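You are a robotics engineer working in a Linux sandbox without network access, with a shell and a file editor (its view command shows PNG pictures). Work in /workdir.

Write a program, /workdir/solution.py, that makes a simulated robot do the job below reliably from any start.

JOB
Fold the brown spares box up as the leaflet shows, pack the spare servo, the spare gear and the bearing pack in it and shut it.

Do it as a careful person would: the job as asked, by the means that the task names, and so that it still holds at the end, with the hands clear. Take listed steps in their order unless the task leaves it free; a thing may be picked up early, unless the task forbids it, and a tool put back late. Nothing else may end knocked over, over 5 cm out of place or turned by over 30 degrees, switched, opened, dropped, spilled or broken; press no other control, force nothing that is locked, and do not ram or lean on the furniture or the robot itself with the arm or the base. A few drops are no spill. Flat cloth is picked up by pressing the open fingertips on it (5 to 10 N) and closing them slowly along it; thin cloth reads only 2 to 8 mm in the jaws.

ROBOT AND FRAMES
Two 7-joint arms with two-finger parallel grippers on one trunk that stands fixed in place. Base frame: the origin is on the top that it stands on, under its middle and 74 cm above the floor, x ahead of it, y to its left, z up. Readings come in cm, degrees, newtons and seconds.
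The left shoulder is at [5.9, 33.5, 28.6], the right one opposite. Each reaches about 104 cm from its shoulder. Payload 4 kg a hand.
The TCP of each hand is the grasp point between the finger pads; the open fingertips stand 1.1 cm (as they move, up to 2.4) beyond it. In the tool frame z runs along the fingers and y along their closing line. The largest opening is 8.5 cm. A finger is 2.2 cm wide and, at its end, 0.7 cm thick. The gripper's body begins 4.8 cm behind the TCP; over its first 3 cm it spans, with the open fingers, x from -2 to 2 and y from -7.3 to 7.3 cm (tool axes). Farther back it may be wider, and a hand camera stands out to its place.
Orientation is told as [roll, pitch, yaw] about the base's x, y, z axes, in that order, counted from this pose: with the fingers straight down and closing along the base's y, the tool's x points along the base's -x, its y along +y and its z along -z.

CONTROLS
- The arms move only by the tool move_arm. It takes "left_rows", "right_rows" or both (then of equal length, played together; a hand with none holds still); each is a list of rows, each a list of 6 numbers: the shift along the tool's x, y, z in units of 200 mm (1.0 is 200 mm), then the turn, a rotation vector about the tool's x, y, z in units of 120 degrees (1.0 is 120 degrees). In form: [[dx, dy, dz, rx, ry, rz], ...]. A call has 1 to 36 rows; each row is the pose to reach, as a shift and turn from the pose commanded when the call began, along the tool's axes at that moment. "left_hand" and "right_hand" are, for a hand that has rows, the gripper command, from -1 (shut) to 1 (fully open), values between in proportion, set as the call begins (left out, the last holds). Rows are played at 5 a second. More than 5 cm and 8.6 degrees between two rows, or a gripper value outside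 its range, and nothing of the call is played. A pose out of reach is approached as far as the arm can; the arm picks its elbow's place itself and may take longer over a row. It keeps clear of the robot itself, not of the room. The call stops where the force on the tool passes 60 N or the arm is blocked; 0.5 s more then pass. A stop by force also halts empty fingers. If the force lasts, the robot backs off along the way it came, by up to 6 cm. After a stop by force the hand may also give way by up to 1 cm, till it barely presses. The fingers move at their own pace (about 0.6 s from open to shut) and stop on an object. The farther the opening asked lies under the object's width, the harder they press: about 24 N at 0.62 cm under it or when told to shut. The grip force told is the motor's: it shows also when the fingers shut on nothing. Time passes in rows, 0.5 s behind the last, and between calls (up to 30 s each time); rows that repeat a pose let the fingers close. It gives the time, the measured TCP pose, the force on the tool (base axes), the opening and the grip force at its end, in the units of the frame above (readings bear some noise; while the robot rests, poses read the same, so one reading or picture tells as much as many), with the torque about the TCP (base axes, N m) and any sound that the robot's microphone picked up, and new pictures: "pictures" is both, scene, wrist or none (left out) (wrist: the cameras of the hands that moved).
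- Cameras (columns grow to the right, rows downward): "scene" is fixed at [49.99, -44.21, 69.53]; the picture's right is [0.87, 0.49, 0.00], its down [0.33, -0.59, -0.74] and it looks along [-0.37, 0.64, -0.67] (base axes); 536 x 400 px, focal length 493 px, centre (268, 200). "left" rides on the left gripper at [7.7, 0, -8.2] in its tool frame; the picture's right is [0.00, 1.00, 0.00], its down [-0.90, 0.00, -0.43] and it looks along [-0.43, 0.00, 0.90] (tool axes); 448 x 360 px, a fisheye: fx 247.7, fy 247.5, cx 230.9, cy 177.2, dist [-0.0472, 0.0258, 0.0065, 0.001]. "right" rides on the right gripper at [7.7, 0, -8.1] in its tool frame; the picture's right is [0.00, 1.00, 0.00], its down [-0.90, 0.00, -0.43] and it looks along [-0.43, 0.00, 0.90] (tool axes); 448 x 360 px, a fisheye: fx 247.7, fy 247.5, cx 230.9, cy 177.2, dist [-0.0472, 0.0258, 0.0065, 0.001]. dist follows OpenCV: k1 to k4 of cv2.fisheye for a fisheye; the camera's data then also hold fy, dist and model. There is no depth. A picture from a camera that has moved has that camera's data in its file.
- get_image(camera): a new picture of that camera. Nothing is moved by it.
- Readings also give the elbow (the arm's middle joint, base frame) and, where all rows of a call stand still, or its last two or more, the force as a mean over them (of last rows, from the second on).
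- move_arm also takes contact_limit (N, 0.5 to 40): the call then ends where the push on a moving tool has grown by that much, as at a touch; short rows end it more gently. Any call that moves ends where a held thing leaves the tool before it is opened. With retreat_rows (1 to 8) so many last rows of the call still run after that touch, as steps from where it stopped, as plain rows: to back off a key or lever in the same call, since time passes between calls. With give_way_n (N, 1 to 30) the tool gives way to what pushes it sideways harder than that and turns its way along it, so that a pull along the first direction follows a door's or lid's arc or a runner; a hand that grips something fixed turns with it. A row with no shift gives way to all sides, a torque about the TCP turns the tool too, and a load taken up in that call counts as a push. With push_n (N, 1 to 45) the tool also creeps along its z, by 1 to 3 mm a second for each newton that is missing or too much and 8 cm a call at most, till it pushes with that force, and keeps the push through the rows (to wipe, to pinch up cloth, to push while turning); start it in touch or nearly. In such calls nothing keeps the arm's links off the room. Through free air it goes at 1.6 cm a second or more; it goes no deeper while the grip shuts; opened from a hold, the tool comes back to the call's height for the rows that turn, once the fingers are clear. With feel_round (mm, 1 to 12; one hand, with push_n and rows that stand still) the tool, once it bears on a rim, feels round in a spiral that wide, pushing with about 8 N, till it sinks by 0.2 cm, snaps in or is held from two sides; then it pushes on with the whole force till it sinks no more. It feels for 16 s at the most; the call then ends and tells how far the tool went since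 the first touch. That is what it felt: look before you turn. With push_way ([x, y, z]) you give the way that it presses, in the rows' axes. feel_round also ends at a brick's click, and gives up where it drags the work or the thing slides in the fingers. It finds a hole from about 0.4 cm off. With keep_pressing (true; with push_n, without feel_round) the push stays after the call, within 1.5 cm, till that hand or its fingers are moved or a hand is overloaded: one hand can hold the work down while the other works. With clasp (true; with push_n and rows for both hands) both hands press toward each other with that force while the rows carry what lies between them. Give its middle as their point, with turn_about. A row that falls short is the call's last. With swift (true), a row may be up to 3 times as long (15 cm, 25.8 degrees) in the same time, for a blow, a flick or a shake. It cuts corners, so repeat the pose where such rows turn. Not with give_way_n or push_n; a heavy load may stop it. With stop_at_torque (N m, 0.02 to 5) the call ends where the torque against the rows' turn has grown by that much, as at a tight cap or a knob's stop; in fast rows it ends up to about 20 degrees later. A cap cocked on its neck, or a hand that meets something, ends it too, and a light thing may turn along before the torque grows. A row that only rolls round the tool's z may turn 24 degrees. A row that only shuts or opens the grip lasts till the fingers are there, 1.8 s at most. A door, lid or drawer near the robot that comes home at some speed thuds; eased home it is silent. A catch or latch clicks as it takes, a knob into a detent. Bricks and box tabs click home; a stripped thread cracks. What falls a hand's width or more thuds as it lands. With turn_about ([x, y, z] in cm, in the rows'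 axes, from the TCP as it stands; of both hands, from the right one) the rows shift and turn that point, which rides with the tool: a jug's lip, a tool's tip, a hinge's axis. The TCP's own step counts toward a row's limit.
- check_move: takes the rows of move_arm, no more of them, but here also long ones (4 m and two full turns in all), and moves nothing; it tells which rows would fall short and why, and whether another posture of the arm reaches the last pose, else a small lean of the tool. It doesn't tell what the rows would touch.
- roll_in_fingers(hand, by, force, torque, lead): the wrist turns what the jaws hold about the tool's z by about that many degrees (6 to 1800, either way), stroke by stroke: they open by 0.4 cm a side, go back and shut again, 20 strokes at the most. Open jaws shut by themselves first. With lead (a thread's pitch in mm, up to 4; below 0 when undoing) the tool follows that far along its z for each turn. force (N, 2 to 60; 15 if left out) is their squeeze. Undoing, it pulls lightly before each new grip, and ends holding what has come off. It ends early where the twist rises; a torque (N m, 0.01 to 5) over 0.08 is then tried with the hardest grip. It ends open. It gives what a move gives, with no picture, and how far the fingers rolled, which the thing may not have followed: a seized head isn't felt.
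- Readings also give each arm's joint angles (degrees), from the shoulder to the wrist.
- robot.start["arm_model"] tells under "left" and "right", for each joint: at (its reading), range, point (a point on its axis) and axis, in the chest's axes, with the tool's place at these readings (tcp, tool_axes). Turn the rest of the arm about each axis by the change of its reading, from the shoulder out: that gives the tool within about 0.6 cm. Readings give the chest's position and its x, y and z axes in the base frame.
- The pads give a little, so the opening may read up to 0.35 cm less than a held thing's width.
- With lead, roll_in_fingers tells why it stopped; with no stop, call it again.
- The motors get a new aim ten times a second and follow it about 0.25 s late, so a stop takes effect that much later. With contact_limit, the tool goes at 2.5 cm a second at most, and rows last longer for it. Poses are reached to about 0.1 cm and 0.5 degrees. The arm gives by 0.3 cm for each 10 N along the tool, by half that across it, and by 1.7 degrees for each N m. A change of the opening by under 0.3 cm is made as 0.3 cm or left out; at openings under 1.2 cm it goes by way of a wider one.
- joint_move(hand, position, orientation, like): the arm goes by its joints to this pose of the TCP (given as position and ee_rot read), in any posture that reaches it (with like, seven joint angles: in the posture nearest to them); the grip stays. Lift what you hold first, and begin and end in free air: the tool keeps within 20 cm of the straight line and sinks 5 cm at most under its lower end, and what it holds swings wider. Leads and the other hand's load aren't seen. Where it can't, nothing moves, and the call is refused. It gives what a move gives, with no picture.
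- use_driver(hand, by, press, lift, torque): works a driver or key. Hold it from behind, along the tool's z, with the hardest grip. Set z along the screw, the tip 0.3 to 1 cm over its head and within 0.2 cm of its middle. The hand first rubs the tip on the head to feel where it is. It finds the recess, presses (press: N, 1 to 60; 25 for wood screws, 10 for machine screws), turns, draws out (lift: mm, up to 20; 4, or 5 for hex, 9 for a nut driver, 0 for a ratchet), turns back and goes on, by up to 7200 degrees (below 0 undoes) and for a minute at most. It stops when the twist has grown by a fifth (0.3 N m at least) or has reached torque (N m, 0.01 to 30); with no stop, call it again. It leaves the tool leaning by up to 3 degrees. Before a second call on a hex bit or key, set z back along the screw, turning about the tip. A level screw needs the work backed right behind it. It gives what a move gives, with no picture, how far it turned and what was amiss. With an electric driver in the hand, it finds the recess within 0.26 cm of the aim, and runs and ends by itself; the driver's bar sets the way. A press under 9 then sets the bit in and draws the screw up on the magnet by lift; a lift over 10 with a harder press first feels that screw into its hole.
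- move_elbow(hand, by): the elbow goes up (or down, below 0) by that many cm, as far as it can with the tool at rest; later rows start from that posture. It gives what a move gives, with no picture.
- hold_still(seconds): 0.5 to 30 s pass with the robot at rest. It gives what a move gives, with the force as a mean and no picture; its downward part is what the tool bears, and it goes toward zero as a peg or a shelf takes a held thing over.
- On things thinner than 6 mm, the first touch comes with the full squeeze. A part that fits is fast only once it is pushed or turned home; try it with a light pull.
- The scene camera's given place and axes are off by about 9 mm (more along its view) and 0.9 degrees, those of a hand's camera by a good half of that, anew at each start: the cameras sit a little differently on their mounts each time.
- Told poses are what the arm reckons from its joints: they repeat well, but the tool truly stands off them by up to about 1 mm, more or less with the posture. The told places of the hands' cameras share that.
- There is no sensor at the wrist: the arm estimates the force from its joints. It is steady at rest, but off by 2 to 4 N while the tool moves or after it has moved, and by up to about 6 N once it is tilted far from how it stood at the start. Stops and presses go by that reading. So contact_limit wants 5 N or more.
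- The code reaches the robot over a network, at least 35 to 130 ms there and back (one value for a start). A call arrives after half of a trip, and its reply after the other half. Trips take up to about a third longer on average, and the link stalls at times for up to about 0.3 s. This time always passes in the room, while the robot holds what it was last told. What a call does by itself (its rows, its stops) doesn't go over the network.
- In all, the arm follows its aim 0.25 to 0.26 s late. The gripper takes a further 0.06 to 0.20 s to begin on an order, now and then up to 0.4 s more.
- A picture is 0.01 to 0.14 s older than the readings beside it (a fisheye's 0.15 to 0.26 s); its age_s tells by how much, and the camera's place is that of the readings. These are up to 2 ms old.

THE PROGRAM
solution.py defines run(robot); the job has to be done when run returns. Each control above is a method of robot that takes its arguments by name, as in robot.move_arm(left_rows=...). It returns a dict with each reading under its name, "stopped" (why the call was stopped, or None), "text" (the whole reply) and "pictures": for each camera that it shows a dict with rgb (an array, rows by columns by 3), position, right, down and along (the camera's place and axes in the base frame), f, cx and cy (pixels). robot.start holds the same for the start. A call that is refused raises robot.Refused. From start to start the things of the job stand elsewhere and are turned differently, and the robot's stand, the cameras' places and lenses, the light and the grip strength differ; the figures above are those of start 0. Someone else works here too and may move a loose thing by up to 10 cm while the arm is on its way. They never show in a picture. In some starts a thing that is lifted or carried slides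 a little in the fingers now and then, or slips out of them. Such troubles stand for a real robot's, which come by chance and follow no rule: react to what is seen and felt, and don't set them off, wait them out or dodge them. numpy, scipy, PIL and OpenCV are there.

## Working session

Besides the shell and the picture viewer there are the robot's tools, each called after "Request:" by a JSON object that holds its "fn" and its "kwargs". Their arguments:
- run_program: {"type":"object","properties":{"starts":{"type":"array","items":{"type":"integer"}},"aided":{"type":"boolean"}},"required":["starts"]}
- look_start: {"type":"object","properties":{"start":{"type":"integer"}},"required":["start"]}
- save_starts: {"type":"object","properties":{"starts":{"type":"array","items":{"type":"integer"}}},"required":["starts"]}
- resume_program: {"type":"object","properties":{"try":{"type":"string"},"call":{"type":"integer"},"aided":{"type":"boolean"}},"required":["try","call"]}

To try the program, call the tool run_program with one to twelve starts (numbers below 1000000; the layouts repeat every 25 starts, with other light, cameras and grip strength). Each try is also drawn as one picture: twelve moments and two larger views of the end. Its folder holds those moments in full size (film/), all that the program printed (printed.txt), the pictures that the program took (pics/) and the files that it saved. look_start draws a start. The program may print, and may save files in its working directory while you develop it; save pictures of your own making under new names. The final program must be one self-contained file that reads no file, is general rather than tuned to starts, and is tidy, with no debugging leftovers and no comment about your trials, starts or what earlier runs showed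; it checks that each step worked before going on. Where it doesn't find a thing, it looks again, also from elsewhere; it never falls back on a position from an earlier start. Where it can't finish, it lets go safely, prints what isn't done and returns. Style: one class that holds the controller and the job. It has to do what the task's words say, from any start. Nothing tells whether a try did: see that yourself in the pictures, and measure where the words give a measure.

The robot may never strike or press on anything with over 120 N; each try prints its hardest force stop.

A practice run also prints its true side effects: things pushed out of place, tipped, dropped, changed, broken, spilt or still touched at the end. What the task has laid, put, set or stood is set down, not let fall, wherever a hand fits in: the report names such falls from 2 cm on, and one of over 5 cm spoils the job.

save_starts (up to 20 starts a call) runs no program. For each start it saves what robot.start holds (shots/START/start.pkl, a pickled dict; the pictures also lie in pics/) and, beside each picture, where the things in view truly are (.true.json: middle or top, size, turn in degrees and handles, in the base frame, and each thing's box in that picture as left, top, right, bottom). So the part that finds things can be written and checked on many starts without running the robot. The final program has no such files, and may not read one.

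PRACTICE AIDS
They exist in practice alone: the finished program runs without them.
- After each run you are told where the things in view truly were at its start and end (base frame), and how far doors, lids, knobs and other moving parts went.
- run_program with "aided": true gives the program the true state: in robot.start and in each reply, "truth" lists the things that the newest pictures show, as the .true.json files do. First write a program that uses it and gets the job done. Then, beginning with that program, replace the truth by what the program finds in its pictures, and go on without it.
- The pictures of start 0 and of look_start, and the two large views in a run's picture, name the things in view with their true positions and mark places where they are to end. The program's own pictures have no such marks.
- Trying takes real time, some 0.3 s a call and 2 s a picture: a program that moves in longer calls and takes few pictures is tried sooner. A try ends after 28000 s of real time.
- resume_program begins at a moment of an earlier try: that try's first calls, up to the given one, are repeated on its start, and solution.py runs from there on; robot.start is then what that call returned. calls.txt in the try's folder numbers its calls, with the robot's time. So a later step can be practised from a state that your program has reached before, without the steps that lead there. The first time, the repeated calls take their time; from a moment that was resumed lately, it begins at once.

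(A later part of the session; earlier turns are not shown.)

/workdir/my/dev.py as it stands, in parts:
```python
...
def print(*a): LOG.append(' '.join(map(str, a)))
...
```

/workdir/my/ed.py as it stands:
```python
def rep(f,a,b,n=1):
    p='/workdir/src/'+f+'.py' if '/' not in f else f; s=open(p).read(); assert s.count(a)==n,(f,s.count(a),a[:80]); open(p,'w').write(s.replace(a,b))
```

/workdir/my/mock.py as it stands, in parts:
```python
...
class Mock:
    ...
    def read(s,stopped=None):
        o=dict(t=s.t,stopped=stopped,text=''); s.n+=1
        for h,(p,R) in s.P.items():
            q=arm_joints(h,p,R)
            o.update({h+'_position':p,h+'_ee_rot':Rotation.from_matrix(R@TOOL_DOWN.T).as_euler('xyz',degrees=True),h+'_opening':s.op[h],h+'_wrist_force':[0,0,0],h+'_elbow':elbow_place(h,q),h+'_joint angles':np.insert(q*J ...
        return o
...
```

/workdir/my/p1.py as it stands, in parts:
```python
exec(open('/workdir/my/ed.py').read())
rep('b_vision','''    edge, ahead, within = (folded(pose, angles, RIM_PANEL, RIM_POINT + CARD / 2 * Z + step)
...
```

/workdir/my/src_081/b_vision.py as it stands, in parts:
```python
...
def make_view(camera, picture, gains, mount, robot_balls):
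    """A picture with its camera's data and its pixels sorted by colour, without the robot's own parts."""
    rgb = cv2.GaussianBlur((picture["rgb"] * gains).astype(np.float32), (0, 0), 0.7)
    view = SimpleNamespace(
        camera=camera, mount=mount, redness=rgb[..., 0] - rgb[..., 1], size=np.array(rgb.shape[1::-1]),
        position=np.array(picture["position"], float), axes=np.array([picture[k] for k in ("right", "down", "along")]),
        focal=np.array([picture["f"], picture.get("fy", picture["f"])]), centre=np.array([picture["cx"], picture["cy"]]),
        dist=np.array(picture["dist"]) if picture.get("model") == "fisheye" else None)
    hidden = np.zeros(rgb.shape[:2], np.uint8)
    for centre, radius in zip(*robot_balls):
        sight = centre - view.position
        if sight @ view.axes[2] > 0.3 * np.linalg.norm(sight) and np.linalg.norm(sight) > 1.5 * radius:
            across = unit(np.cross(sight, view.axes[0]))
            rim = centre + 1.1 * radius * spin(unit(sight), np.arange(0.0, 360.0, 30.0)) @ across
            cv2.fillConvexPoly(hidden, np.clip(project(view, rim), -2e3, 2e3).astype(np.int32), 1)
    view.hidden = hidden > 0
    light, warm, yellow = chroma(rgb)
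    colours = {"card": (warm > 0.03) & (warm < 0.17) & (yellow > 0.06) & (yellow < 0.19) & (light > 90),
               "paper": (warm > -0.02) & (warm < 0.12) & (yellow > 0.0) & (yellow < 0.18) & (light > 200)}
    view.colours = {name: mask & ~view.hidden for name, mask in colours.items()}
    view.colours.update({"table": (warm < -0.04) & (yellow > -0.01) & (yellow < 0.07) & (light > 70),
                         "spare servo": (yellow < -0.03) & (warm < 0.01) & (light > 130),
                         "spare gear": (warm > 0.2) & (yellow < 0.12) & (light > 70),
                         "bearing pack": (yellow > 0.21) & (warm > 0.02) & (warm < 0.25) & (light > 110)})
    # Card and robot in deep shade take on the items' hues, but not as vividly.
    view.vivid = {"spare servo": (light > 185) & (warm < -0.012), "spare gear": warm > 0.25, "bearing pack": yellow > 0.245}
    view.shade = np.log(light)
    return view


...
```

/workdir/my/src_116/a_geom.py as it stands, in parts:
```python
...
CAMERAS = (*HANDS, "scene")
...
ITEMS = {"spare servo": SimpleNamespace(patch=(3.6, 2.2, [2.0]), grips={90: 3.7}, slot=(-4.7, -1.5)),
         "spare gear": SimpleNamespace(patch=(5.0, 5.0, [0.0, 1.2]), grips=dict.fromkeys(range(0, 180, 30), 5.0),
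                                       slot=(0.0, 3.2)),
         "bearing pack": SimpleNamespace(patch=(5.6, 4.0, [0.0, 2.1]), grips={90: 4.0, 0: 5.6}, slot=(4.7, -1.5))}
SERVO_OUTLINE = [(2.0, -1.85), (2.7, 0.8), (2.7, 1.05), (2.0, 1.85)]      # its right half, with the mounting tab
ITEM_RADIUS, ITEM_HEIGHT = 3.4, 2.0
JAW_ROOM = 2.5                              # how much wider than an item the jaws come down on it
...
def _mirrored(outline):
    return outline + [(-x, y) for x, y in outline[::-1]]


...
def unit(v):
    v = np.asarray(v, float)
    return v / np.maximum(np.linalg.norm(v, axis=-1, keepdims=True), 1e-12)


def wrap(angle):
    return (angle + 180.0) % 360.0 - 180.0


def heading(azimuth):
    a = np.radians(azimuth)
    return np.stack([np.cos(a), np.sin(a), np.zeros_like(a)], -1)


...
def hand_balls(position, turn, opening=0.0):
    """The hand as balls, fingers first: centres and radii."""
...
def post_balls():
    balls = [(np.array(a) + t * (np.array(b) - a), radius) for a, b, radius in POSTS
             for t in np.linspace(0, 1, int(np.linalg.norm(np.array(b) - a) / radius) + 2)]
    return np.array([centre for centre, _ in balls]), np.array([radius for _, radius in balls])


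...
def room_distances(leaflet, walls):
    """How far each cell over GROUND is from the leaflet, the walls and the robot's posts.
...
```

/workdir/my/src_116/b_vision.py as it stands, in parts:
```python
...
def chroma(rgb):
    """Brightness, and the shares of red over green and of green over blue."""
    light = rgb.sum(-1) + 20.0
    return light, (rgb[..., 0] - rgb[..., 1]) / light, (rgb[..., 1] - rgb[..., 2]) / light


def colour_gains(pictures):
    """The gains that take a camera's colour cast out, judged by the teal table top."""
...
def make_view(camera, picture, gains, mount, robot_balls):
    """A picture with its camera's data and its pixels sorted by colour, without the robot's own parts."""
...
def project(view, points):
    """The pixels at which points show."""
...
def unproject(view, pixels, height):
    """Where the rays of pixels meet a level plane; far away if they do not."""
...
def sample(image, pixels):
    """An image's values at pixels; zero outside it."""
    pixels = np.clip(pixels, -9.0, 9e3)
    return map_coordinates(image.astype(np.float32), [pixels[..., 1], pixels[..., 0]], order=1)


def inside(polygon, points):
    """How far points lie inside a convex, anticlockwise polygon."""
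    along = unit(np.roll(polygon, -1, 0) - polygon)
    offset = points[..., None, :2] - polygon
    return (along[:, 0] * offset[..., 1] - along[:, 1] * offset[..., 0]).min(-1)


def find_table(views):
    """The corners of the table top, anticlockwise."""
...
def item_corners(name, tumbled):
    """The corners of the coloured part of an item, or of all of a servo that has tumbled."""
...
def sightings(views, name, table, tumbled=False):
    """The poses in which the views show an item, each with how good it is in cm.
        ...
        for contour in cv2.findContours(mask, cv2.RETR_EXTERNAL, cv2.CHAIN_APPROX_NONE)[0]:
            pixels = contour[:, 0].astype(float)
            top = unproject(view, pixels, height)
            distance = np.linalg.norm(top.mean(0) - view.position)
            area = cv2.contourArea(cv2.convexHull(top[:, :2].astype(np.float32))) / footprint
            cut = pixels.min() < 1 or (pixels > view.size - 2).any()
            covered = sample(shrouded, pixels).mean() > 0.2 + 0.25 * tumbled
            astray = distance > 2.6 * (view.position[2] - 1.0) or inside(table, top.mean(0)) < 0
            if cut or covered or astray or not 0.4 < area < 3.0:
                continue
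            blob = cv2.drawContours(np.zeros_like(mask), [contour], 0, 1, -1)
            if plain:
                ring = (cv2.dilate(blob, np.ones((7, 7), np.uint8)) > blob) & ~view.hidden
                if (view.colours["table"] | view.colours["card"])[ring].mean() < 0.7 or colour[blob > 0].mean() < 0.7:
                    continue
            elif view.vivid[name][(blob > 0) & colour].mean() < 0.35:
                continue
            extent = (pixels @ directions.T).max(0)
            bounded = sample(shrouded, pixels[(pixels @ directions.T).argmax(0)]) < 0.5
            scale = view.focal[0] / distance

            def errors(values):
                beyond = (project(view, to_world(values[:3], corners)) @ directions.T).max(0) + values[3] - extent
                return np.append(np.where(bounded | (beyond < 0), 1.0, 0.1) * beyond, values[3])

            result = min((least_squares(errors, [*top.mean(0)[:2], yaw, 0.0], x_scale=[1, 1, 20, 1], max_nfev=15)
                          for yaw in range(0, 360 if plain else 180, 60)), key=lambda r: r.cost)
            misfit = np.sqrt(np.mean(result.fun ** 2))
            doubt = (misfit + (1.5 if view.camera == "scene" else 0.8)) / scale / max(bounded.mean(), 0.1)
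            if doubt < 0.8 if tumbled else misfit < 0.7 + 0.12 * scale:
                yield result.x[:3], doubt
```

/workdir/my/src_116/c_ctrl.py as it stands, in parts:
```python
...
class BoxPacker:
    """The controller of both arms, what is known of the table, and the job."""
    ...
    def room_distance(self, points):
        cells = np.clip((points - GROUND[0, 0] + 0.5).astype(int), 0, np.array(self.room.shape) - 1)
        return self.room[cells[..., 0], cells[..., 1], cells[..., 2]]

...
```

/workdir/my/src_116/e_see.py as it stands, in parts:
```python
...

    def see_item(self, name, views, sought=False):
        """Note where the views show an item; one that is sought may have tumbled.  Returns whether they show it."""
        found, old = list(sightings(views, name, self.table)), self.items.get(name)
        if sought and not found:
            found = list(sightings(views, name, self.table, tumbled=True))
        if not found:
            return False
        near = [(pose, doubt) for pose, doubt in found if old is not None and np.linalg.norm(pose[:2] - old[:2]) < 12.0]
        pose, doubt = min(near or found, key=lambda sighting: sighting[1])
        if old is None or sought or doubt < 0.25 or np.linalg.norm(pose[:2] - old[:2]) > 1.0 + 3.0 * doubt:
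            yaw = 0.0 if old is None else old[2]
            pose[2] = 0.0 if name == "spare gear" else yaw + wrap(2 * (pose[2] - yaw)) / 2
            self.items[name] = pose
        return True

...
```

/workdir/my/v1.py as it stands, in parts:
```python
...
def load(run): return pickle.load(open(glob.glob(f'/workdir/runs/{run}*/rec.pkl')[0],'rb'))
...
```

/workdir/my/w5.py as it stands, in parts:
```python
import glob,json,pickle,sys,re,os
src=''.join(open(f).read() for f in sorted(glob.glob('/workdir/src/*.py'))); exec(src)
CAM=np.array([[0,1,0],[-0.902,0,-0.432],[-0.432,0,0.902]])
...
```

View /workdir/my/m.png

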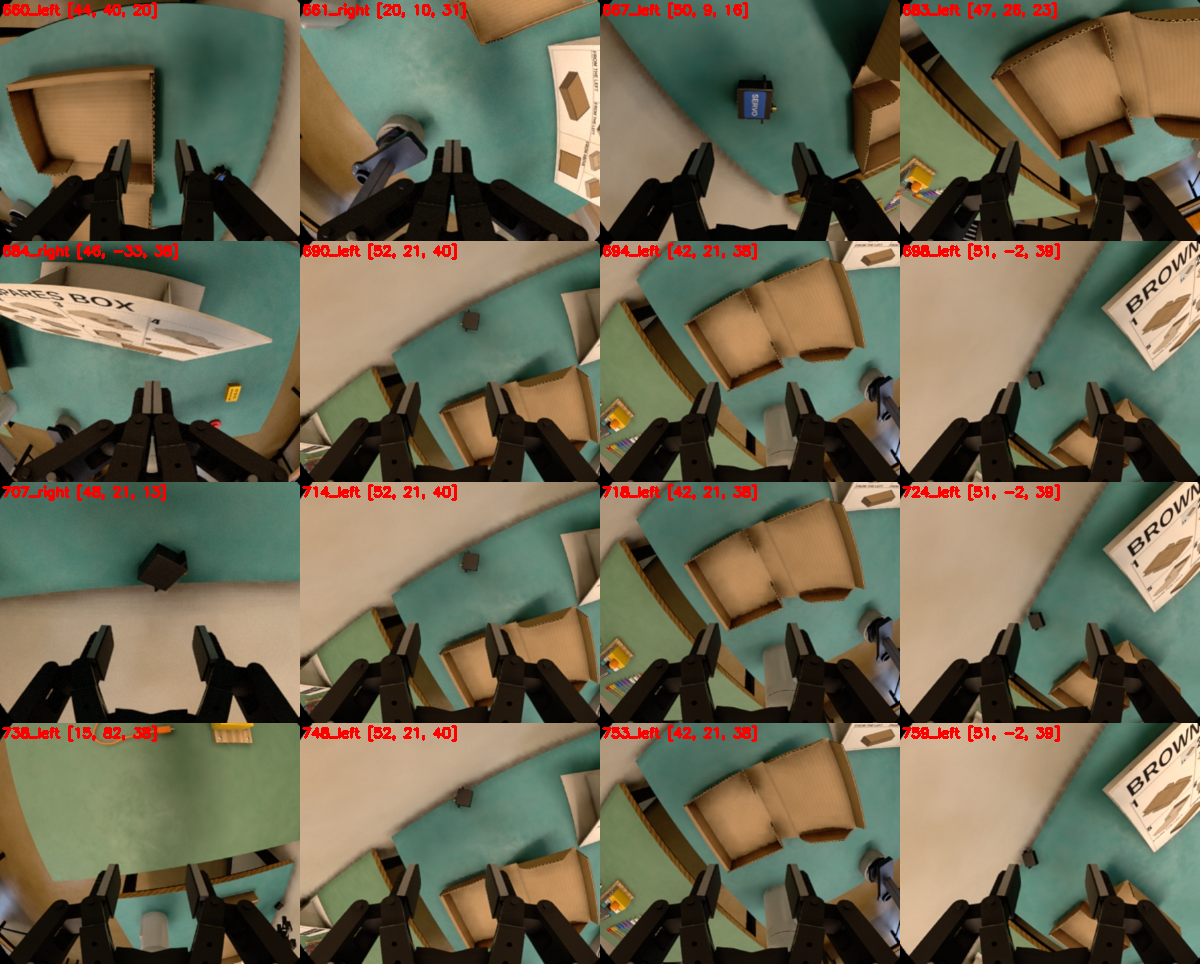

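```bash
cd /workdir && sed -n '/^def colour_gains/,/^def project/p' src/b_vision.py | head -90; sed -n '/^def item_corners/,/^def sightings/p' src/b_vision.py; cat runs/119_start5245/pics/707_right.json | tr -d ' \n' | cut -c1-400; sed -n '/def grasp_costs/,/def in_the_way/p' src/d_plan.py | head -70
```

```text
def colour_gains(pictures):
    """The gains that take a camera's colour cast out, judged by the teal table top."""
    rgb = np.concatenate([picture["rgb"].reshape(-1, 3) for picture in pictures]).astype(float)
    light, warm, yellow = chroma(rgb)
    teal = (warm < -0.07) & (yellow > -0.03) & (yellow < 0.08) & (light > 120)
    if teal.sum() < 2000:
        return np.ones(3)
    gains = TABLE_COLOUR / np.median(rgb[teal], 0)
    return (gains / gains[1]) ** [0.5, 1.0, 1.0]


def make_view(camera, picture, gains, mount, robot_balls):
    """A picture with its camera's data and its pixels sorted by colour, without the robot's own parts."""
    rgb = cv2.GaussianBlur((picture["rgb"] * gains).astype(np.float32), (0, 0), 0.7)
    view = SimpleNamespace(
        camera=camera, mount=mount, redness=rgb[..., 0] - rgb[..., 1], size=np.array(rgb.shape[1::-1]),
        position=np.array(picture["position"], float), axes=np.array([picture[k] for k in ("right", "down", "along")]),
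        focal=np.array([picture["f"], picture.get("fy", picture["f"])]),
        centre=np.array([picture["cx"], picture["cy"]]),
        dist=np.array(picture["dist"]) if picture.get("model") == "fisheye" else None)
    hidden = np.zeros(rgb.shape[:2], np.uint8)
    for centre, radius in zip(*robot_balls):
        sight = centre - view.position
        if sight @ view.axes[2] > 0.3 * np.linalg.norm(sight) and np.linalg.norm(sight) > 1.5 * radius:
            across = unit(np.cross(sight, view.axes[0]))
            rim = centre + 1.1 * radius * spin(unit(sight), np.arange(0.0, 360.0, 30.0)) @ across
            cv2.fillConvexPoly(hidden, np.clip(project(view, rim), -2e3, 2e3).astype(np.int32), 1)
    view.hidden = hidden > 0
    light, warm, yellow = chroma(rgb)
    colours = {"card": (warm > 0.03) & (warm < 0.17) & (yellow > 0.06) & (yellow < 0.19) & (light > 90),
               "paper": (warm > -0.02) & (warm < 0.12) & (yellow > 0.0) & (yellow < 0.18) & (light > 200)}
    view.colours = {name: mask & ~view.hidden for name, mask in colours.items()}
    view.colours.update({"table": (warm < -0.04) & (yellow > -0.01) & (yellow < 0.07) & (light > 70),
                         "spare servo": (yellow < -0.03) & (warm < 0.01) & (light > 130),
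                         "spare gear": (warm > 0.2) & (yellow < 0.12) & (light > 70),
                         "bearing pack": (yellow > 0.21) & (warm > 0.02) & (warm < 0.25) & (light > 110),
                         "grey": (warm < 0.08) & ((warm > -0.025) & (yellow < 0.055) | (light < 125)) & ~view.hidden})
    # Card and robot in deep shade take on the items' hues, but not as vividly.
    view.vivid = {"spare servo": (light > 185) & (warm < -0.012), "spare gear": warm > 0.25,
                  "bearing pack": yellow > 0.245}
    view.shade = np.log(light)
    return view


def camera_frame(view):
    """The camera's place and axes, with the error of its mount taken out."""
    turn = Rotation.from_rotvec(view.mount[3:], degrees=True).as_matrix()
    return view.position + view.mount[:3] @ view.axes, turn @ view.axes


def lens_stretch(dist, angle):
    return 1.0 + angle ** 2 * np.polyval(dist[::-1], angle ** 2)


def project(view, points):
def item_corners(name, tumbled):
    """The corners of the coloured part of an item, or of all of a servo that has tumbled."""
    length, width, heights = ITEMS[name].patch
    if name == "spare gear":
        ring = heading(np.arange(0.0, 360.0, 15.0))[:, :2] * length / 2
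    elif name == "spare servo" and tumbled:
        ring, heights = _mirrored(SERVO_OUTLINE), [0.0, ITEM_HEIGHT]
    else:
        ring = _mirrored([(length / 2, -width / 2), (length / 2, width / 2)])
    return np.array([[x, y, z] for z in heights for x, y in ring])


def sightings(views, name, table, tumbled=False):
{"position":[48.34,21.46,13.47],"right":[0.0881,0.9961,-0.0045],"down":[0.5909,-0.0486,0.8053],"along":[0.8019,-0.0737,-0.5929],"f":247.7,"cx":230.9,"cy":177.2,"fy":247.5,"dist":[-0.0472,0.0258,0.0065,0.001],"model":"fisheye","age_s":0.214}
    def grasp_costs(self, hand, name, poses, height=0.0):
        """What each way of grasping an item costs this arm, for each of its poses."""
        stroke = self.grasps[name]
        cost = self.reach_costs(hand, poses, stroke)
        k, i = np.nonzero(np.isfinite(cost))
        places = to_world(poses[k], stroke.places[i, -1]) + height * Z
        opening = stroke.widths[i].max(initial=0.0) + 1.2
        gap = self.loose_gap(hand_balls(places, spin(Z, poses[k, 2]) @ stroke.turns[i, -1], opening), besides=name)
        cost[k, i] += shortfall(gap, 1.2, -0.4)
        return cost

    def choose_grasp(self, name, goals, tolls, height):
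        """The best hand, grasp and goal to move an item by, or None."""
        costs = np.array([self.grasp_costs(hand, name, self.items[name][None])
                          + self.grasp_costs(hand, name, goals, height) + tolls[:, None] for hand in HANDS])
        hand, goal, index = np.unravel_index(np.argmin(costs), costs.shape)
        return (HANDS[hand], index, goals[goal]) if costs.min() < np.inf else None

    def free_spots(self, name):
        """Poses on the bare table, out of the plan's way, where an item may wait."""
        spots = GROUND[::4, ::4].reshape(-1, 3)
        spots = spots[(inside(self.table, spots) > 6) & (self.room_distance(spots + 3 * Z) > 8)]
        spots = spots[self.in_the_way(spots) < -1.5]
        spots = spots[cdist(spots, to_world(self.pose, box_rim(self.angles))).min(1) > 8]
        spots = spots[self.loose_gap((spots[:, None], np.array([7.0])), besides=name) > 0]
        return np.concatenate([spots + yaw * Z for yaw in range(0, 360, 60)])
```

```bash
cd /workdir && cat > my/dbg_item.py <<'F'
import sys,json,glob,cv2,numpy as np
src=''.join(open(f).read() for f in sorted(glob.glob('/workdir/src/*.py')))
if len(sys.argv)>1:
    src=src.replace("            if cut or covered or astray or","            if 0.3<area<4 and np.linalg.norm(top.mean(0)[:2]-[61,22])<5: print('   cand',top.mean(0).round(1),round(area,2),cut,covered,astray,inside(table, top.mean(0)).round(1))\n            if cut or covered or astray or")
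    src=src.replace("                if (view.colours[\"table\"] | view.colours[\"card\"])[ring]","                if np.linalg.norm(top.mean(0)[:2]-[61,22])<5: print('   ring',(view.colours['table'] | view.colours['card'])[ring].mean().round(2),colour[blob > 0].mean().round(2))\n                if (view.colours[\"table\"] | view.colours[\"card\"])[ring]")
    src=src.replace("            if doubt < 0.8 if","            print('   fit',result.x.round(1),round(misfit,2),round(doubt,2))\n            if doubt < 0.8 if")
exec(src)
d='/workdir/runs/119_start5245/pics/'
def pic(n):
    j=json.load(open(d+n+'.json')); j['rgb']=cv2.imread(d+n+'.png')[...,::-1]; return j
allp=sorted(f.split('/')[-1][:-4] for f in glob.glob(d+'*.png'))
first=allp[:8]
gains={c:colour_gains([pic(n) for n in first if n.endswith(c)]) for c in CAMERAS}
def view(n):
    c=n.split('_')[1]; p=pic(n); balls=post_balls()
    if c!='scene':
        ax=np.array([p[k] for k in('right','down','along')]); loc=np.array([[0,1,0],[-.9,0,-.43],[-.43,0,.9]]); U,_,V=np.linalg.svd(ax.T@loc); R=U@V
        hb=hand_balls(np.array(p['position'])-R@[7.7,0,-8.15],R,6.2); balls=[np.concatenate(x) for x in zip(balls,hb)]
    return make_view(c,p,gains[c],np.zeros(6),balls)
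table=find_table([view(n) for n in first]); print(np.round(table,1).tolist())
ims=[]
for n in '690_left 698_left 707_right 714_left 724_left 740_scene 748_left 759_left 765_left'.split():
    v=view(n); print(n,[(p.round(1).tolist(),round(q,2)) for p,q in sightings([v],'spare servo',table,True)])
    if n[:3] in('690','707','748','759'):
        u=project(v,np.array([[61.,22,1]]))[0].astype(int); r=70 if n[:3]=='707' else 35
        im=pic(n)['rgb'][...,::-1].copy(); m=np.stack([v.colours['grey'],v.colours['table'],v.colours['card']],-1).astype(np.uint8)*255
        ims.append(np.vstack([cv2.resize(x[max(u[1]-r,0):u[1]+r,max(u[0]-r,0):u[0]+r],(220,220),interpolation=0) for x in(im,m)]))
cv2.imwrite('/workdir/my/m.png',np.hstack(ims))
F
python my/dbg_item.py v | cut -c1-170
```

```text
[[-7.0, 44.0], [-7.0, -79.0], [63.0, -79.0], [63.0, 44.0]]
690_left []
   cand [59.9 19.4  2. ] 0.54 False False False 3.1
   ring 0.86 0.98
   fit [60.2 20.4 -5.2 -3.8] 1.9 0.48
698_left [([60.2, 20.4, -5.2], np.float64(0.48))]
707_right []
714_left []
   cand [60.  19.3  2. ] 0.48 False False False 3.0
   ring 0.91 0.98
   fit [60.2 20.2 -4.7 -4. ] 2.14 0.52
724_left [([60.2, 20.2, -4.7], np.float64(0.52))]
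740_scene []
748_left []
759_left []
   fit [53.  -3.8 -9.4 -0.9] 0.45 0.62
765_left [([53.0, -3.8, -9.4], np.float64(0.62))]
```

View /workdir/my/m.png

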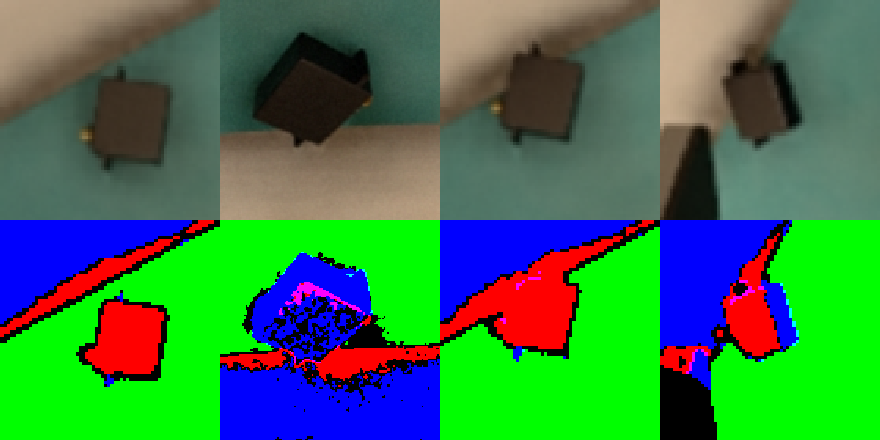

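```bash
cd /workdir && cat > my/ev_plain.py <<'F'
# label-down servo emulation: usage ev_plain.py [stride] ; prints hit and false rates
import sys,glob,cv2,numpy as np,pickle
from multiprocessing import Pool
cv2.setNumThreads(1)
exec(''.join(open(f).read() for f in sorted(glob.glob('/workdir/src/*.py'))))
def one(f):
    out=[]
    for r in pickle.load(open(f,'rb'))[::int(sys.argv[1])]:
        t=r['items']['spare servo']
        if t is None: continue
        pose=np.array([*t['centre'][:2],t['yaw']]); z=t['centre'][2]+1.0
        for c,q,b in r['shots']:
            q={**q,'rgb':cv2.imdecode(q['rgb'],1)}
            v=make_view(c,q,r['gains'][c],r['mounts'][c],b); ctr=np.array([*pose[:2],z]); sight=ctr-v.position; vis=False
            if unit(sight)@v.axes[2]>0.45:
                u=project(v,ctr[None])[0]; rad=3.4*v.focal[0]/np.linalg.norm(sight)
                near=np.zeros(v.hidden.shape,np.uint8); cv2.circle(near,tuple(np.clip(u,-999,999).astype(int).tolist()),int(rad)+2,1,-1)
                lab=(v.colours['spare servo']&(near>0))
                if lab.sum()>4:
                    pts=np.argwhere(lab)[:,::-1]; m=np.zeros_like(near); cv2.fillConvexPoly(m,cv2.convexHull(pts),1); m=cv2.dilate(m,np.ones((3,3),np.uint8))
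                    k=max(3,int(rad*0.25)|1); ring=(cv2.dilate(m,np.ones((k,k),np.uint8))>m)&~v.colours['table']
                    if ring.sum()>3:
                        px=q['rgb'][ring].astype(float); s=px.sum(1); col=px[s<=np.percentile(s,60)].mean(0)
                        q['rgb'][m>0]=np.clip(col+np.random.default_rng(0).normal(0,2,(int(m.sum()),3)),0,255)
                        v=make_view(c,q,r['gains'][c],r['mounts'][c],b)
                        vis=c!='scene' and np.linalg.norm(sight)<2.2*(v.position[2]-1) and not (v.hidden&(near>0)).any() and (u>rad).all() and (u<v.size-rad).all() and m.sum()>0.25*rad**2
            S=list(sightings([v],'spare servo',r['table'],True)); errs=[np.linalg.norm(p[:2]-pose[:2]) for p,_ in S]
            best=min([s for s,e in zip(S,errs) if e<3],key=lambda s:s[1],default=None)
            crop=lambda p: cv2.resize(cv2.getRectSubPix(np.ascontiguousarray(q['rgb'][...,::-1]),(int(14*v.focal[0]/np.linalg.norm([*p[:2],2]-v.position)),)*2,tuple(project(v,np.array([[*p[:2],2.]]))[0].tolist())),(90,90))
            out.append(dict(f=f,cam=c,vis=vis,inbox=z>2.15,dist=np.linalg.norm(sight),err=best and np.linalg.norm(best[0][:2]-pose[:2]),yaw=best and abs(wrap(2*(best[0][2]-pose[2]))/2),
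                            fp=[(s[1],crop(s[0])) for s,e in zip(S,errs) if e>=3],im=crop(pose) if vis else None))
    return out
R=sum(Pool(8).map(one,sorted(glob.glob('/workdir/runs/1[01][56]_*/rec.pkl'))),[])
V=[r for r in R if r['vis']]
for lo,hi in((0,25),(25,45),(45,99)):
    for inbox in(False,True):
        W=[r for r in V if lo<=r['dist']<hi and r['inbox']==inbox]; H=[r for r in W if r['err'] is not None]
        if W: print(lo,hi,'box' if inbox else 'table',len(H),'/',len(W),H and ('err',np.percentile([r['err'] for r in H],[50,90]).round(2),'yaw',np.percentile([r['yaw'] for r in H],[50,75,90]).round()))
FP=[x for r in R for x in r['fp']]; print('views',len(R),'with false',sum(bool(r['fp']) for r in R),'scene',sum(bool(r['fp']) for r in R if r['cam']=='scene'))
def sheet(ims):
    ims=ims[::max(1,len(ims)//24)][:24]; ims+=[np.zeros((90,90,3),np.uint8)]*(24-len(ims)); return np.vstack([np.hstack(ims[:12]),np.hstack(ims[12:])])
cv2.imwrite('/workdir/my/m.png',np.vstack([sheet([r['im'] for r in V if r['err'] is None]),sheet([r['fp'][0][1] for r in R if r['fp']])]))
F
nproc; time python my/ev_plain.py 1 2>&1 | tail -12 | cut -c1-170; sed -n '/^def chroma/,/^def colour_gains/p' src/b_vision.py; sed -n '/def reach_costs/,/def assign/p' src/d_plan.py | head -40; grep -n '"grey"\|\.shade' src/*.py | cut -c1-150
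```

```text
2
0 25 table 14 / 17 ('err', array([0.32, 0.49]), 'yaw', array([1., 2., 4.]))
0 25 box 1 / 21 ('err', array([1.56, 1.56]), 'yaw', array([37., 37., 37.]))
25 45 table 48 / 59 ('err', array([0.3 , 0.39]), 'yaw', array([2., 3., 3.]))
25 45 box 0 / 7 []
45 99 table 24 / 26 ('err', array([0.43, 0.52]), 'yaw', array([1., 3., 4.]))
views 4029 with false 20 scene 0
def chroma(rgb):
    """Brightness, and the shares of red over green and of green over blue."""
    light = rgb.sum(-1) + 20.0
    return light, (rgb[..., 0] - rgb[..., 1]) / light, (rgb[..., 1] - rgb[..., 2]) / light


def colour_gains(pictures):
    def reach_costs(self, hand, poses, stroke):
        """What each variant of a stroke costs this arm, for each pose of the thing that it acts on."""
        poses = np.reshape(poses, (-1, 1, 1, 3))
        places = to_world(poses, stroke.places[:, stroke.samples])
        turns = spin(Z, poses[..., 2]) @ stroke.turns[:, stroke.samples]
        joints = arm_joints(hand, places, turns)
        across = -np.sign(SHOULDER[hand][1]) * places[..., -1, 1]
        cost = stroke.cost + shortfall(joint_room(joints).min(-1), 9.0, 0.0) + 0.06 * np.maximum(across, 0.0)
        cost += 1.5 * (np.abs(joints[..., 5]).max(-1) / 90.0) ** 2
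        cost += 0.2 * np.maximum((-np.sign(SHOULDER[hand][1]) * joints[..., 0]).max(-1) - 95.0, 0.0)
        if stroke.presses:                      # an outstretched arm gives way, the more so with a leaning hand
            tilts = np.degrees(np.arccos(np.clip(-turns[..., 2, 2], -1.0, 1.0)))
            cost += shortfall((joints[..., 2] - 0.05 * tilts ** 2).min(-1), 20.0, 0.0) / 2
        cost[np.abs(np.diff(joints, axis=-2)).max((-1, -2), initial=0) > 100] = np.inf
        able = np.isfinite(cost)
        balls = arm_balls(hand, places[able], turns[able], stroke.openings.max(), elbow_place(hand, joints[able]))
        cost[able] += shortfall(self.room_gap(balls).min(-1), 4.0, 1.0)
        return cost

    def assign(self, pose, name):
src/b_vision.py:46:                         "grey": (warm < 0.08) & ((warm > -0.025) & (yellow < 0.055) | (light < 125)) & ~view.hidden})
src/b_vision.py:50:    view.shade = np.log(light)
src/b_vision.py:374:        contrast = np.minimum(np.ptp(sample(view.shade, line), axis=0) / 0.2, 1.0)
src/b_vision.py:430:        colour = view.colours[name] | (view.colours["grey"] & plain)
real	1m19.501s
user	2m31.895s
sys	0m1.367s
```

View /workdir/my/m.png

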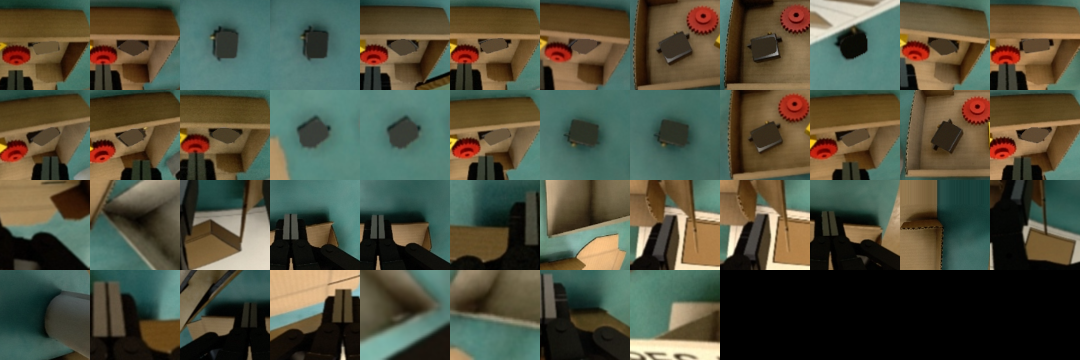

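```bash
cd /workdir && rm -rf my/src_119 && cp -r src my/src_119 && python - <<'F'
exec(open('/workdir/my/ed.py').read())
s=open('src/b_vision.py').read()
i=s.index('def item_corners')
print(repr(s[s.index('yield result.x[:3], doubt'):][:200]))
s=s[:i]+'''def item_corners(name, plain):
    """The corners of the coloured part of an item, or of all of a servo that is plain, without its label."""
    length, width, heights = ITEMS[name].patch
    if name == "spare gear":
        ring = heading(np.arange(0.0, 360.0, 15.0))[:, :2] * length / 2
    elif plain:
        ring, heights = _mirrored(SERVO_OUTLINE), [0.0, ITEM_HEIGHT]
    else:
        ring = _mirrored([(length / 2, -width / 2), (length / 2, width / 2)])
    return np.array([[x, y, z] for z in heights for x, y in ring])


def patches(view, name, plain):
    """The outlines of the patches that have an item's colour; those of a plain servo are dark and not teal."""
    light, warm, _ = view.chroma
    masks = [view.colours[name]]
    if plain:
        masks = [(light < level * np.where(warm > -0.04, 1.0, 0.6)) & ~view.hidden for level in DARK_LEVELS]
    for mask in masks:
        closed = cv2.morphologyEx(mask.astype(np.uint8), cv2.MORPH_CLOSE, np.ones((3, 3), np.uint8))
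        yield from (contour for contour in cv2.findContours(closed, cv2.RETR_LIST, cv2.CHAIN_APPROX_NONE)[0]
                    if len(contour) > 5 and cv2.contourArea(contour, oriented=True) <= 0)


def stands_out(view, name, plain, contour):
    """Whether a patch is more than shaded card or a shadow: vivid, or for a plain servo solid and sharply edged."""
    blob = cv2.drawContours(np.zeros(view.hidden.shape, np.uint8), [contour], 0, 1, -1)
    if not plain:
        return view.vivid[name][(blob > 0) & view.colours[name]].mean() >= 0.35
    light, warm, yellow = view.chroma
    near, far = (cv2.dilate(blob, np.ones((size, size), np.uint8)) for size in (3, 9))
    inner, ring = blob > 0, (far > near) & ~view.hidden
    solid = cv2.contourArea(contour) > 0.75 * cv2.contourArea(cv2.convexHull(contour))
    dull = ((warm > -0.04) & (yellow < 0.11))[inner].mean() > 0.3
    return solid and dull and (light[ring] > 1.2 * np.median(light[inner])).sum() > 0.75 * ring.sum()


def sightings(views, name, table, tumbled=False):
    """The poses in which the views show an item, each with how good it is in cm.

    An item that has tumbled may lie any way up or partly under the robot, and the servo may show no label.
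    """
    plain = tumbled and name == "spare servo"
    directions, corners = heading(np.arange(0.0, 360.0, 15.0))[:, :2], item_corners(name, plain)
    footprint, height = np.ptp(corners[:, :2], axis=0).prod(), corners[:, 2].max()
    for view in views:
        shrouded = cv2.dilate(view.hidden.astype(np.uint8), np.ones((5, 5), np.uint8))
        for contour in patches(view, name, plain):
            pixels = contour[:, 0].astype(float)
            top = unproject(view, pixels, height)
            distance = np.linalg.norm(top.mean(0) - view.position)
            area = cv2.contourArea(cv2.convexHull(top[:, :2].astype(np.float32))) / footprint
            cut = pixels.min() < 1 or (pixels > view.size - 2).any()
            covered = sample(shrouded, pixels).mean() > 0.2 + 0.25 * tumbled
            astray = distance > 2.6 * (view.position[2] - 1.0) or inside(table, top.mean(0)) < -1.0 * tumbled
            if cut or covered or astray or not 0.4 < area < 3.0 or not stands_out(view, name, plain, contour):
                continue
'''+s[s.index('            extent = (pixels @ directions.T).max(0)'):]
open('src/b_vision.py','w').write(s)
rep('b_vision','''(warm < 0.25) & (light > 110),
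                         "grey": (warm < 0.08) & ((warm > -0.025) & (yellow < 0.055) | (light < 125)) & ~view.hidden})''','''(warm < 0.25) & (light > 110)})''')
rep('b_vision','''    light, warm, yellow = chroma(rgb)
    colours =''','''    light, warm, yellow = view.chroma = chroma(rgb)
    colours =''')
rep('a_geom','''ITEM_RADIUS, ITEM_HEIGHT''','''DARK_LEVELS = np.geomspace(70.0, 350.0, 11)     # the brightnesses at which a servo's bare side is looked for
ITEM_RADIUS, ITEM_HEIGHT''')
F
python - <<'F'
import cv2,numpy as np
m=np.zeros((20,20),np.uint8); m[3:17,3:17]=1; m[7:12,7:12]=0
print([(cv2.contourArea(c,oriented=True)) for c in cv2.findContours(m,cv2.RETR_LIST,cv2.CHAIN_APPROX_NONE)[0]])
F
sed -i "s/m=np.stack(\[v.colours\['grey'\],/m=np.stack([v.hidden,/" my/dbg_item.py; python my/dbg_item.py | cut -c1-220; python my/ev_plain.py 1 2>&1 | tail -12 | cut -c1-170
```

```text
'yield result.x[:3], doubt\n'
[34.0, -169.0]
[[-7.0, 44.0], [-7.0, -79.0], [63.0, -79.0], [63.0, 44.0]]
690_left [([60.3, 21.4, 118.5], np.float64(0.37)), ([60.3, 21.5, 117.8], np.float64(0.36)), ([60.3, 21.5, 117.3], np.float64(0.34))]
698_left [([60.2, 21.0, 323.7], np.float64(0.28)), ([60.2, 21.0, 322.7], np.float64(0.26)), ([60.3, 21.0, 322.5], np.float64(0.27)), ([60.7, 20.9, 163.1], np.float64(0.35)), ([50.2, -9.1, 77.9], np.float64(0.35)), ([50.2
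707_right [([59.7, 21.1, -37.3], np.float64(0.11)), ([59.7, 21.1, -38.1], np.float64(0.11)), ([59.7, 21.1, -38.7], np.float64(0.11)), ([59.7, 21.1, -38.6], np.float64(0.11)), ([59.7, 21.1, -39.7], np.float64(0.11)), ([59
714_left [([60.2, 21.3, 314.3], np.float64(0.31)), ([60.2, 21.4, -37.5], np.float64(0.27)), ([60.2, 21.5, 118.4], np.float64(0.35))]
724_left [([60.1, 20.9, 324.9], np.float64(0.28)), ([60.2, 21.0, 316.6], np.float64(0.27)), ([60.2, 21.0, 316.7], np.float64(0.28)), ([60.2, 21.0, 316.3], np.float64(0.27)), ([50.2, -9.0, 77.6], np.float64(0.34)), ([50.2
740_scene [([1.2, -54.2, 119.8], np.float64(0.71)), ([1.6, -54.0, 300.6], np.float64(0.61))]
748_left [([62.3, 22.1, 312.3], np.float64(0.26)), ([62.4, 22.2, 129.4], np.float64(0.36))]
759_left [([62.2, 21.6, 307.9], np.float64(0.33)), ([62.4, 21.6, 143.9], np.float64(0.34)), ([62.5, 20.9, 137.4], np.float64(0.54)), ([50.3, -9.0, 77.9], np.float64(0.34)), ([47.8, -19.7, 88.8], np.float64(0.48))]
765_left [([62.4, 22.9, 37.6], np.float64(0.36)), ([62.5, 23.2, 39.5], np.float64(0.46))]
0 25 table 13 / 17 ('err', array([0.32, 0.52]), 'yaw', array([1., 4., 9.]))
0 25 box 6 / 21 ('err', array([0.9 , 1.71]), 'yaw', array([20., 40., 46.]))
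25 45 table 32 / 59 ('err', array([0.28, 0.4 ]), 'yaw', array([2., 3., 4.]))
25 45 box 3 / 7 ('err', array([1.44, 1.62]), 'yaw', array([40., 60., 73.]))
45 99 table 2 / 26 ('err', array([0.28, 0.28]), 'yaw', array([3., 3., 3.]))
views 4029 with false 818 scene 559
```

View /workdir/my/m.png

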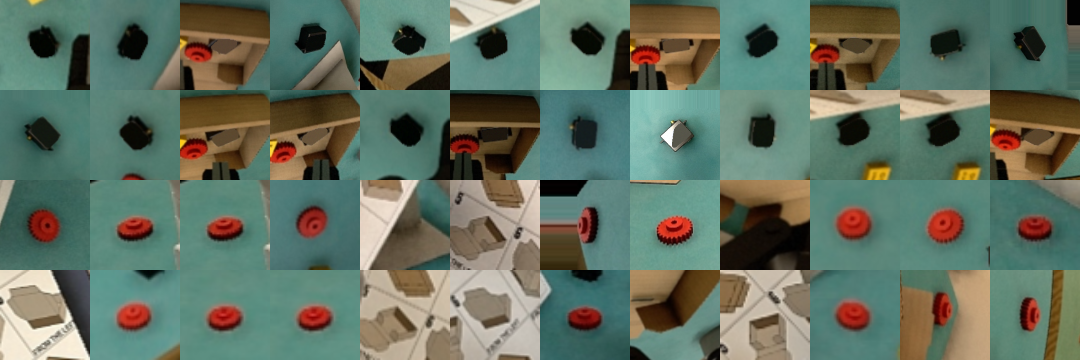

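```bash
cd /workdir && python - <<'F'
exec(open('/workdir/my/ed.py').read())
rep('b_vision','''    dull = ((warm > -0.04) & (yellow < 0.11))[inner].mean() > 0.3
''','''    dull = -0.1 < np.median(warm[inner]) < 0.15 and np.median(yellow[inner]) < 0.11
''')
rep('e_see','''    def see_item(self, name, views, sought=False):
        """Note where the views show an item; one that is sought may have tumbled.  Returns whether they show it."""
        found, old = list(sightings(views, name, self.table)), self.items.get(name)
        if sought and not found:
            found = list(sightings(views, name, self.table, tumbled=True))
''','''    def tumbled_sightings(self, name, views):
        """Where the views show an item that may have tumbled; a drawing on the leaflet does not count."""
        return [(pose, doubt) for view in views for pose, doubt in sightings([view], name, self.table, tumbled=True)
                if self.room_distance(np.linspace([*pose[:2], ITEM_HEIGHT], view.position, 40)).min() > -2.0]

    def see_item(self, name, views, sought=False):
        """Note where the views show an item; one that is sought may have tumbled.  Returns whether they show it."""
        found, old = list(sightings(views, name, self.table)), self.items.get(name)
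        if sought and not found:
            found = self.tumbled_sightings(name, views)
''')
s=open('my/ev_plain.py').read()
s=s.replace("    out=[]\n","    out=[]; B=BoxPacker.__new__(BoxPacker); ST=pickle.load(open(f.replace('rec.pkl','states.pkl'),'rb'))\n    if not ST: return []\n    B.room=room_distances(*pickle.loads(ST[max(ST)])[1])\n")
s=s.replace("S=list(sightings([v],'spare servo',r['table'],True))","B.table=r['table']; S=B.tumbled_sightings('spare servo',[v])")
open('my/ev_plain.py','w').write(s)
F
python my/ev_plain.py 1 2>&1 | tail -12 | cut -c1-170
```

```text
0 25 table 16 / 17 ('err', array([0.32, 0.51]), 'yaw', array([1., 3., 7.]))
0 25 box 4 / 21 ('err', array([1.03, 1.72]), 'yaw', array([21., 43., 49.]))
25 45 table 39 / 59 ('err', array([0.28, 0.49]), 'yaw', array([2., 3., 4.]))
25 45 box 2 / 7 ('err', array([1.36, 1.6 ]), 'yaw', array([28., 34., 38.]))
45 99 table 5 / 26 ('err', array([0.4 , 0.45]), 'yaw', array([3., 4., 4.]))
views 4029 with false 83 scene 5
```

View /workdir/my/m.png

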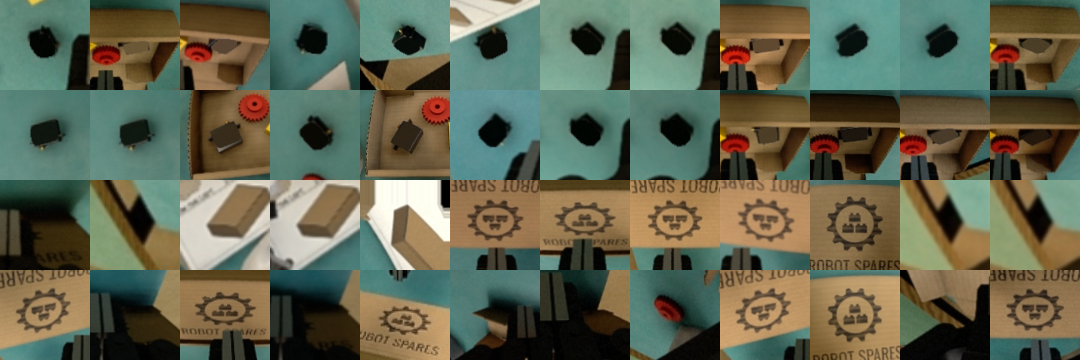

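```bash
cd /workdir && python - <<'F'
exec(open('/workdir/my/ed.py').read())
rep('b_vision','''    inner, ring = blob > 0, (far > near) & ~view.hidden
    solid = cv2.contourArea(contour) > 0.75 * cv2.contourArea(cv2.convexHull(contour))
    dull = -0.1 < np.median(warm[inner]) < 0.15 and np.median(yellow[inner]) < 0.11
    return solid and dull and (light[ring] > 1.2 * np.median(light[inner])).sum() > 0.75 * ring.sum()
''','''    inner, ring = blob > 0, (far > near) & ~view.hidden
    solid = cv2.contourArea(contour) > 0.75 * cv2.contourArea(cv2.convexHull(contour))
    hue, contrast = np.median(warm[inner]), np.percentile(light[ring], 30) / np.percentile(light[inner], 70)
    return solid and hue < 0.16 and np.median(yellow[inner]) < 0.12 and contrast > (1.15 if hue > -0.07 else 1.6)
''')
s=open('my/ev_plain.py').read()
s=s.replace("            best=min(","""            if vis and len(sys.argv)>2 and not any(e<3 for e in errs):
                l,w,y=v.chroma; uu=u.astype(int); a=(slice(uu[1]-2,uu[1]+3),slice(uu[0]-2,uu[0]+3)); print('miss',z>2.15,round(np.linalg.norm(sight)),'l',l[a].mean().round(),'w',w[a].mean().round(2),'y',y[a].mean().round(2),'steep',round(np.linalg.norm(sight)/v.position[2],1))
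            best=min(""")
open('my/ev_plain.py','w').write(s)
F
python my/ev_plain.py 1 v 2>&1 | tail -42 | cut -c1-110
```

```text
miss False 47 l 35.0 w -0.1 y 0.18 steep 1.2
miss False 47 l 36.0 w -0.1 y 0.19 steep 1.2
miss False 47 l 35.0 w -0.09 y 0.18 steep 1.2
miss False 47 l 32.0 w -0.1 y 0.18 steep 1.2
miss True 25 l 234.0 w 0.08 y 0.1 steep 1.5
miss False 29 l 349.0 w -0.01 y 0.02 steep 0.9
miss True 23 l 180.0 w 0.14 y 0.12 steep 1.5
miss True 25 l 93.0 w 0.14 y 0.13 steep 1.5
miss False 48 l 28.0 w -0.17 y 0.16 steep 1.3
miss True 25 l 272.0 w 0.08 y 0.11 steep 1.5
miss False 30 l 286.0 w -0.01 y 0.03 steep 0.9
miss True 25 l 84.0 w 0.08 y 0.1 steep 1.5
miss True 24 l 174.0 w 0.08 y 0.12 steep 1.5
miss True 25 l 261.0 w 0.07 y 0.1 steep 1.6
miss False 16 l 265.0 w 0.01 y 0.05 steep 0.9
miss False 29 l 398.0 w 0.0 y 0.03 steep 0.9
miss True 24 l 173.0 w 0.09 y 0.1 steep 1.5
miss True 25 l 220.0 w 0.07 y 0.11 steep 1.6
miss True 25 l 271.0 w 0.06 y 0.1 steep 1.6
miss True 25 l 224.0 w 0.07 y 0.1 steep 1.5
miss True 22 l 137.0 w 0.09 y 0.11 steep 0.9
miss True 25 l 233.0 w 0.07 y 0.1 steep 1.5
miss True 24 l 226.0 w 0.08 y 0.09 steep 1.5
miss False 44 l 42.0 w -0.04 y 0.15 steep 1.1
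miss True 25 l 231.0 w 0.08 y 0.11 steep 1.6
miss False 44 l 42.0 w -0.04 y 0.14 steep 1.2
miss False 44 l 38.0 w -0.05 y 0.16 steep 1.2
miss False 45 l 36.0 w -0.03 y 0.15 steep 1.2
miss False 45 l 40.0 w -0.07 y 0.19 steep 1.2
miss False 45 l 37.0 w -0.05 y 0.17 steep 1.2
miss True 24 l 226.0 w 0.08 y 0.11 steep 1.5
miss True 25 l 228.0 w 0.05 y 0.1 steep 1.5
0 25 table 16 / 17 ('err', array([0.32, 0.51]), 'yaw', array([1., 3., 7.]))
0 25 box 8 / 21 ('err', array([0.79, 1.7 ]), 'yaw', array([18., 39., 44.]))
25 45 table 50 / 59 ('err', array([0.28, 0.45]), 'yaw', array([2., 3., 4.]))
25 45 box 3 / 7 ('err', array([1.44, 1.62]), 'yaw', array([40., 60., 73.]))
45 99 table 21 / 26 ('err', array([0.38, 0.45]), 'yaw', array([3., 4., 9.]))
views 4029 with false 104 scene 9
```

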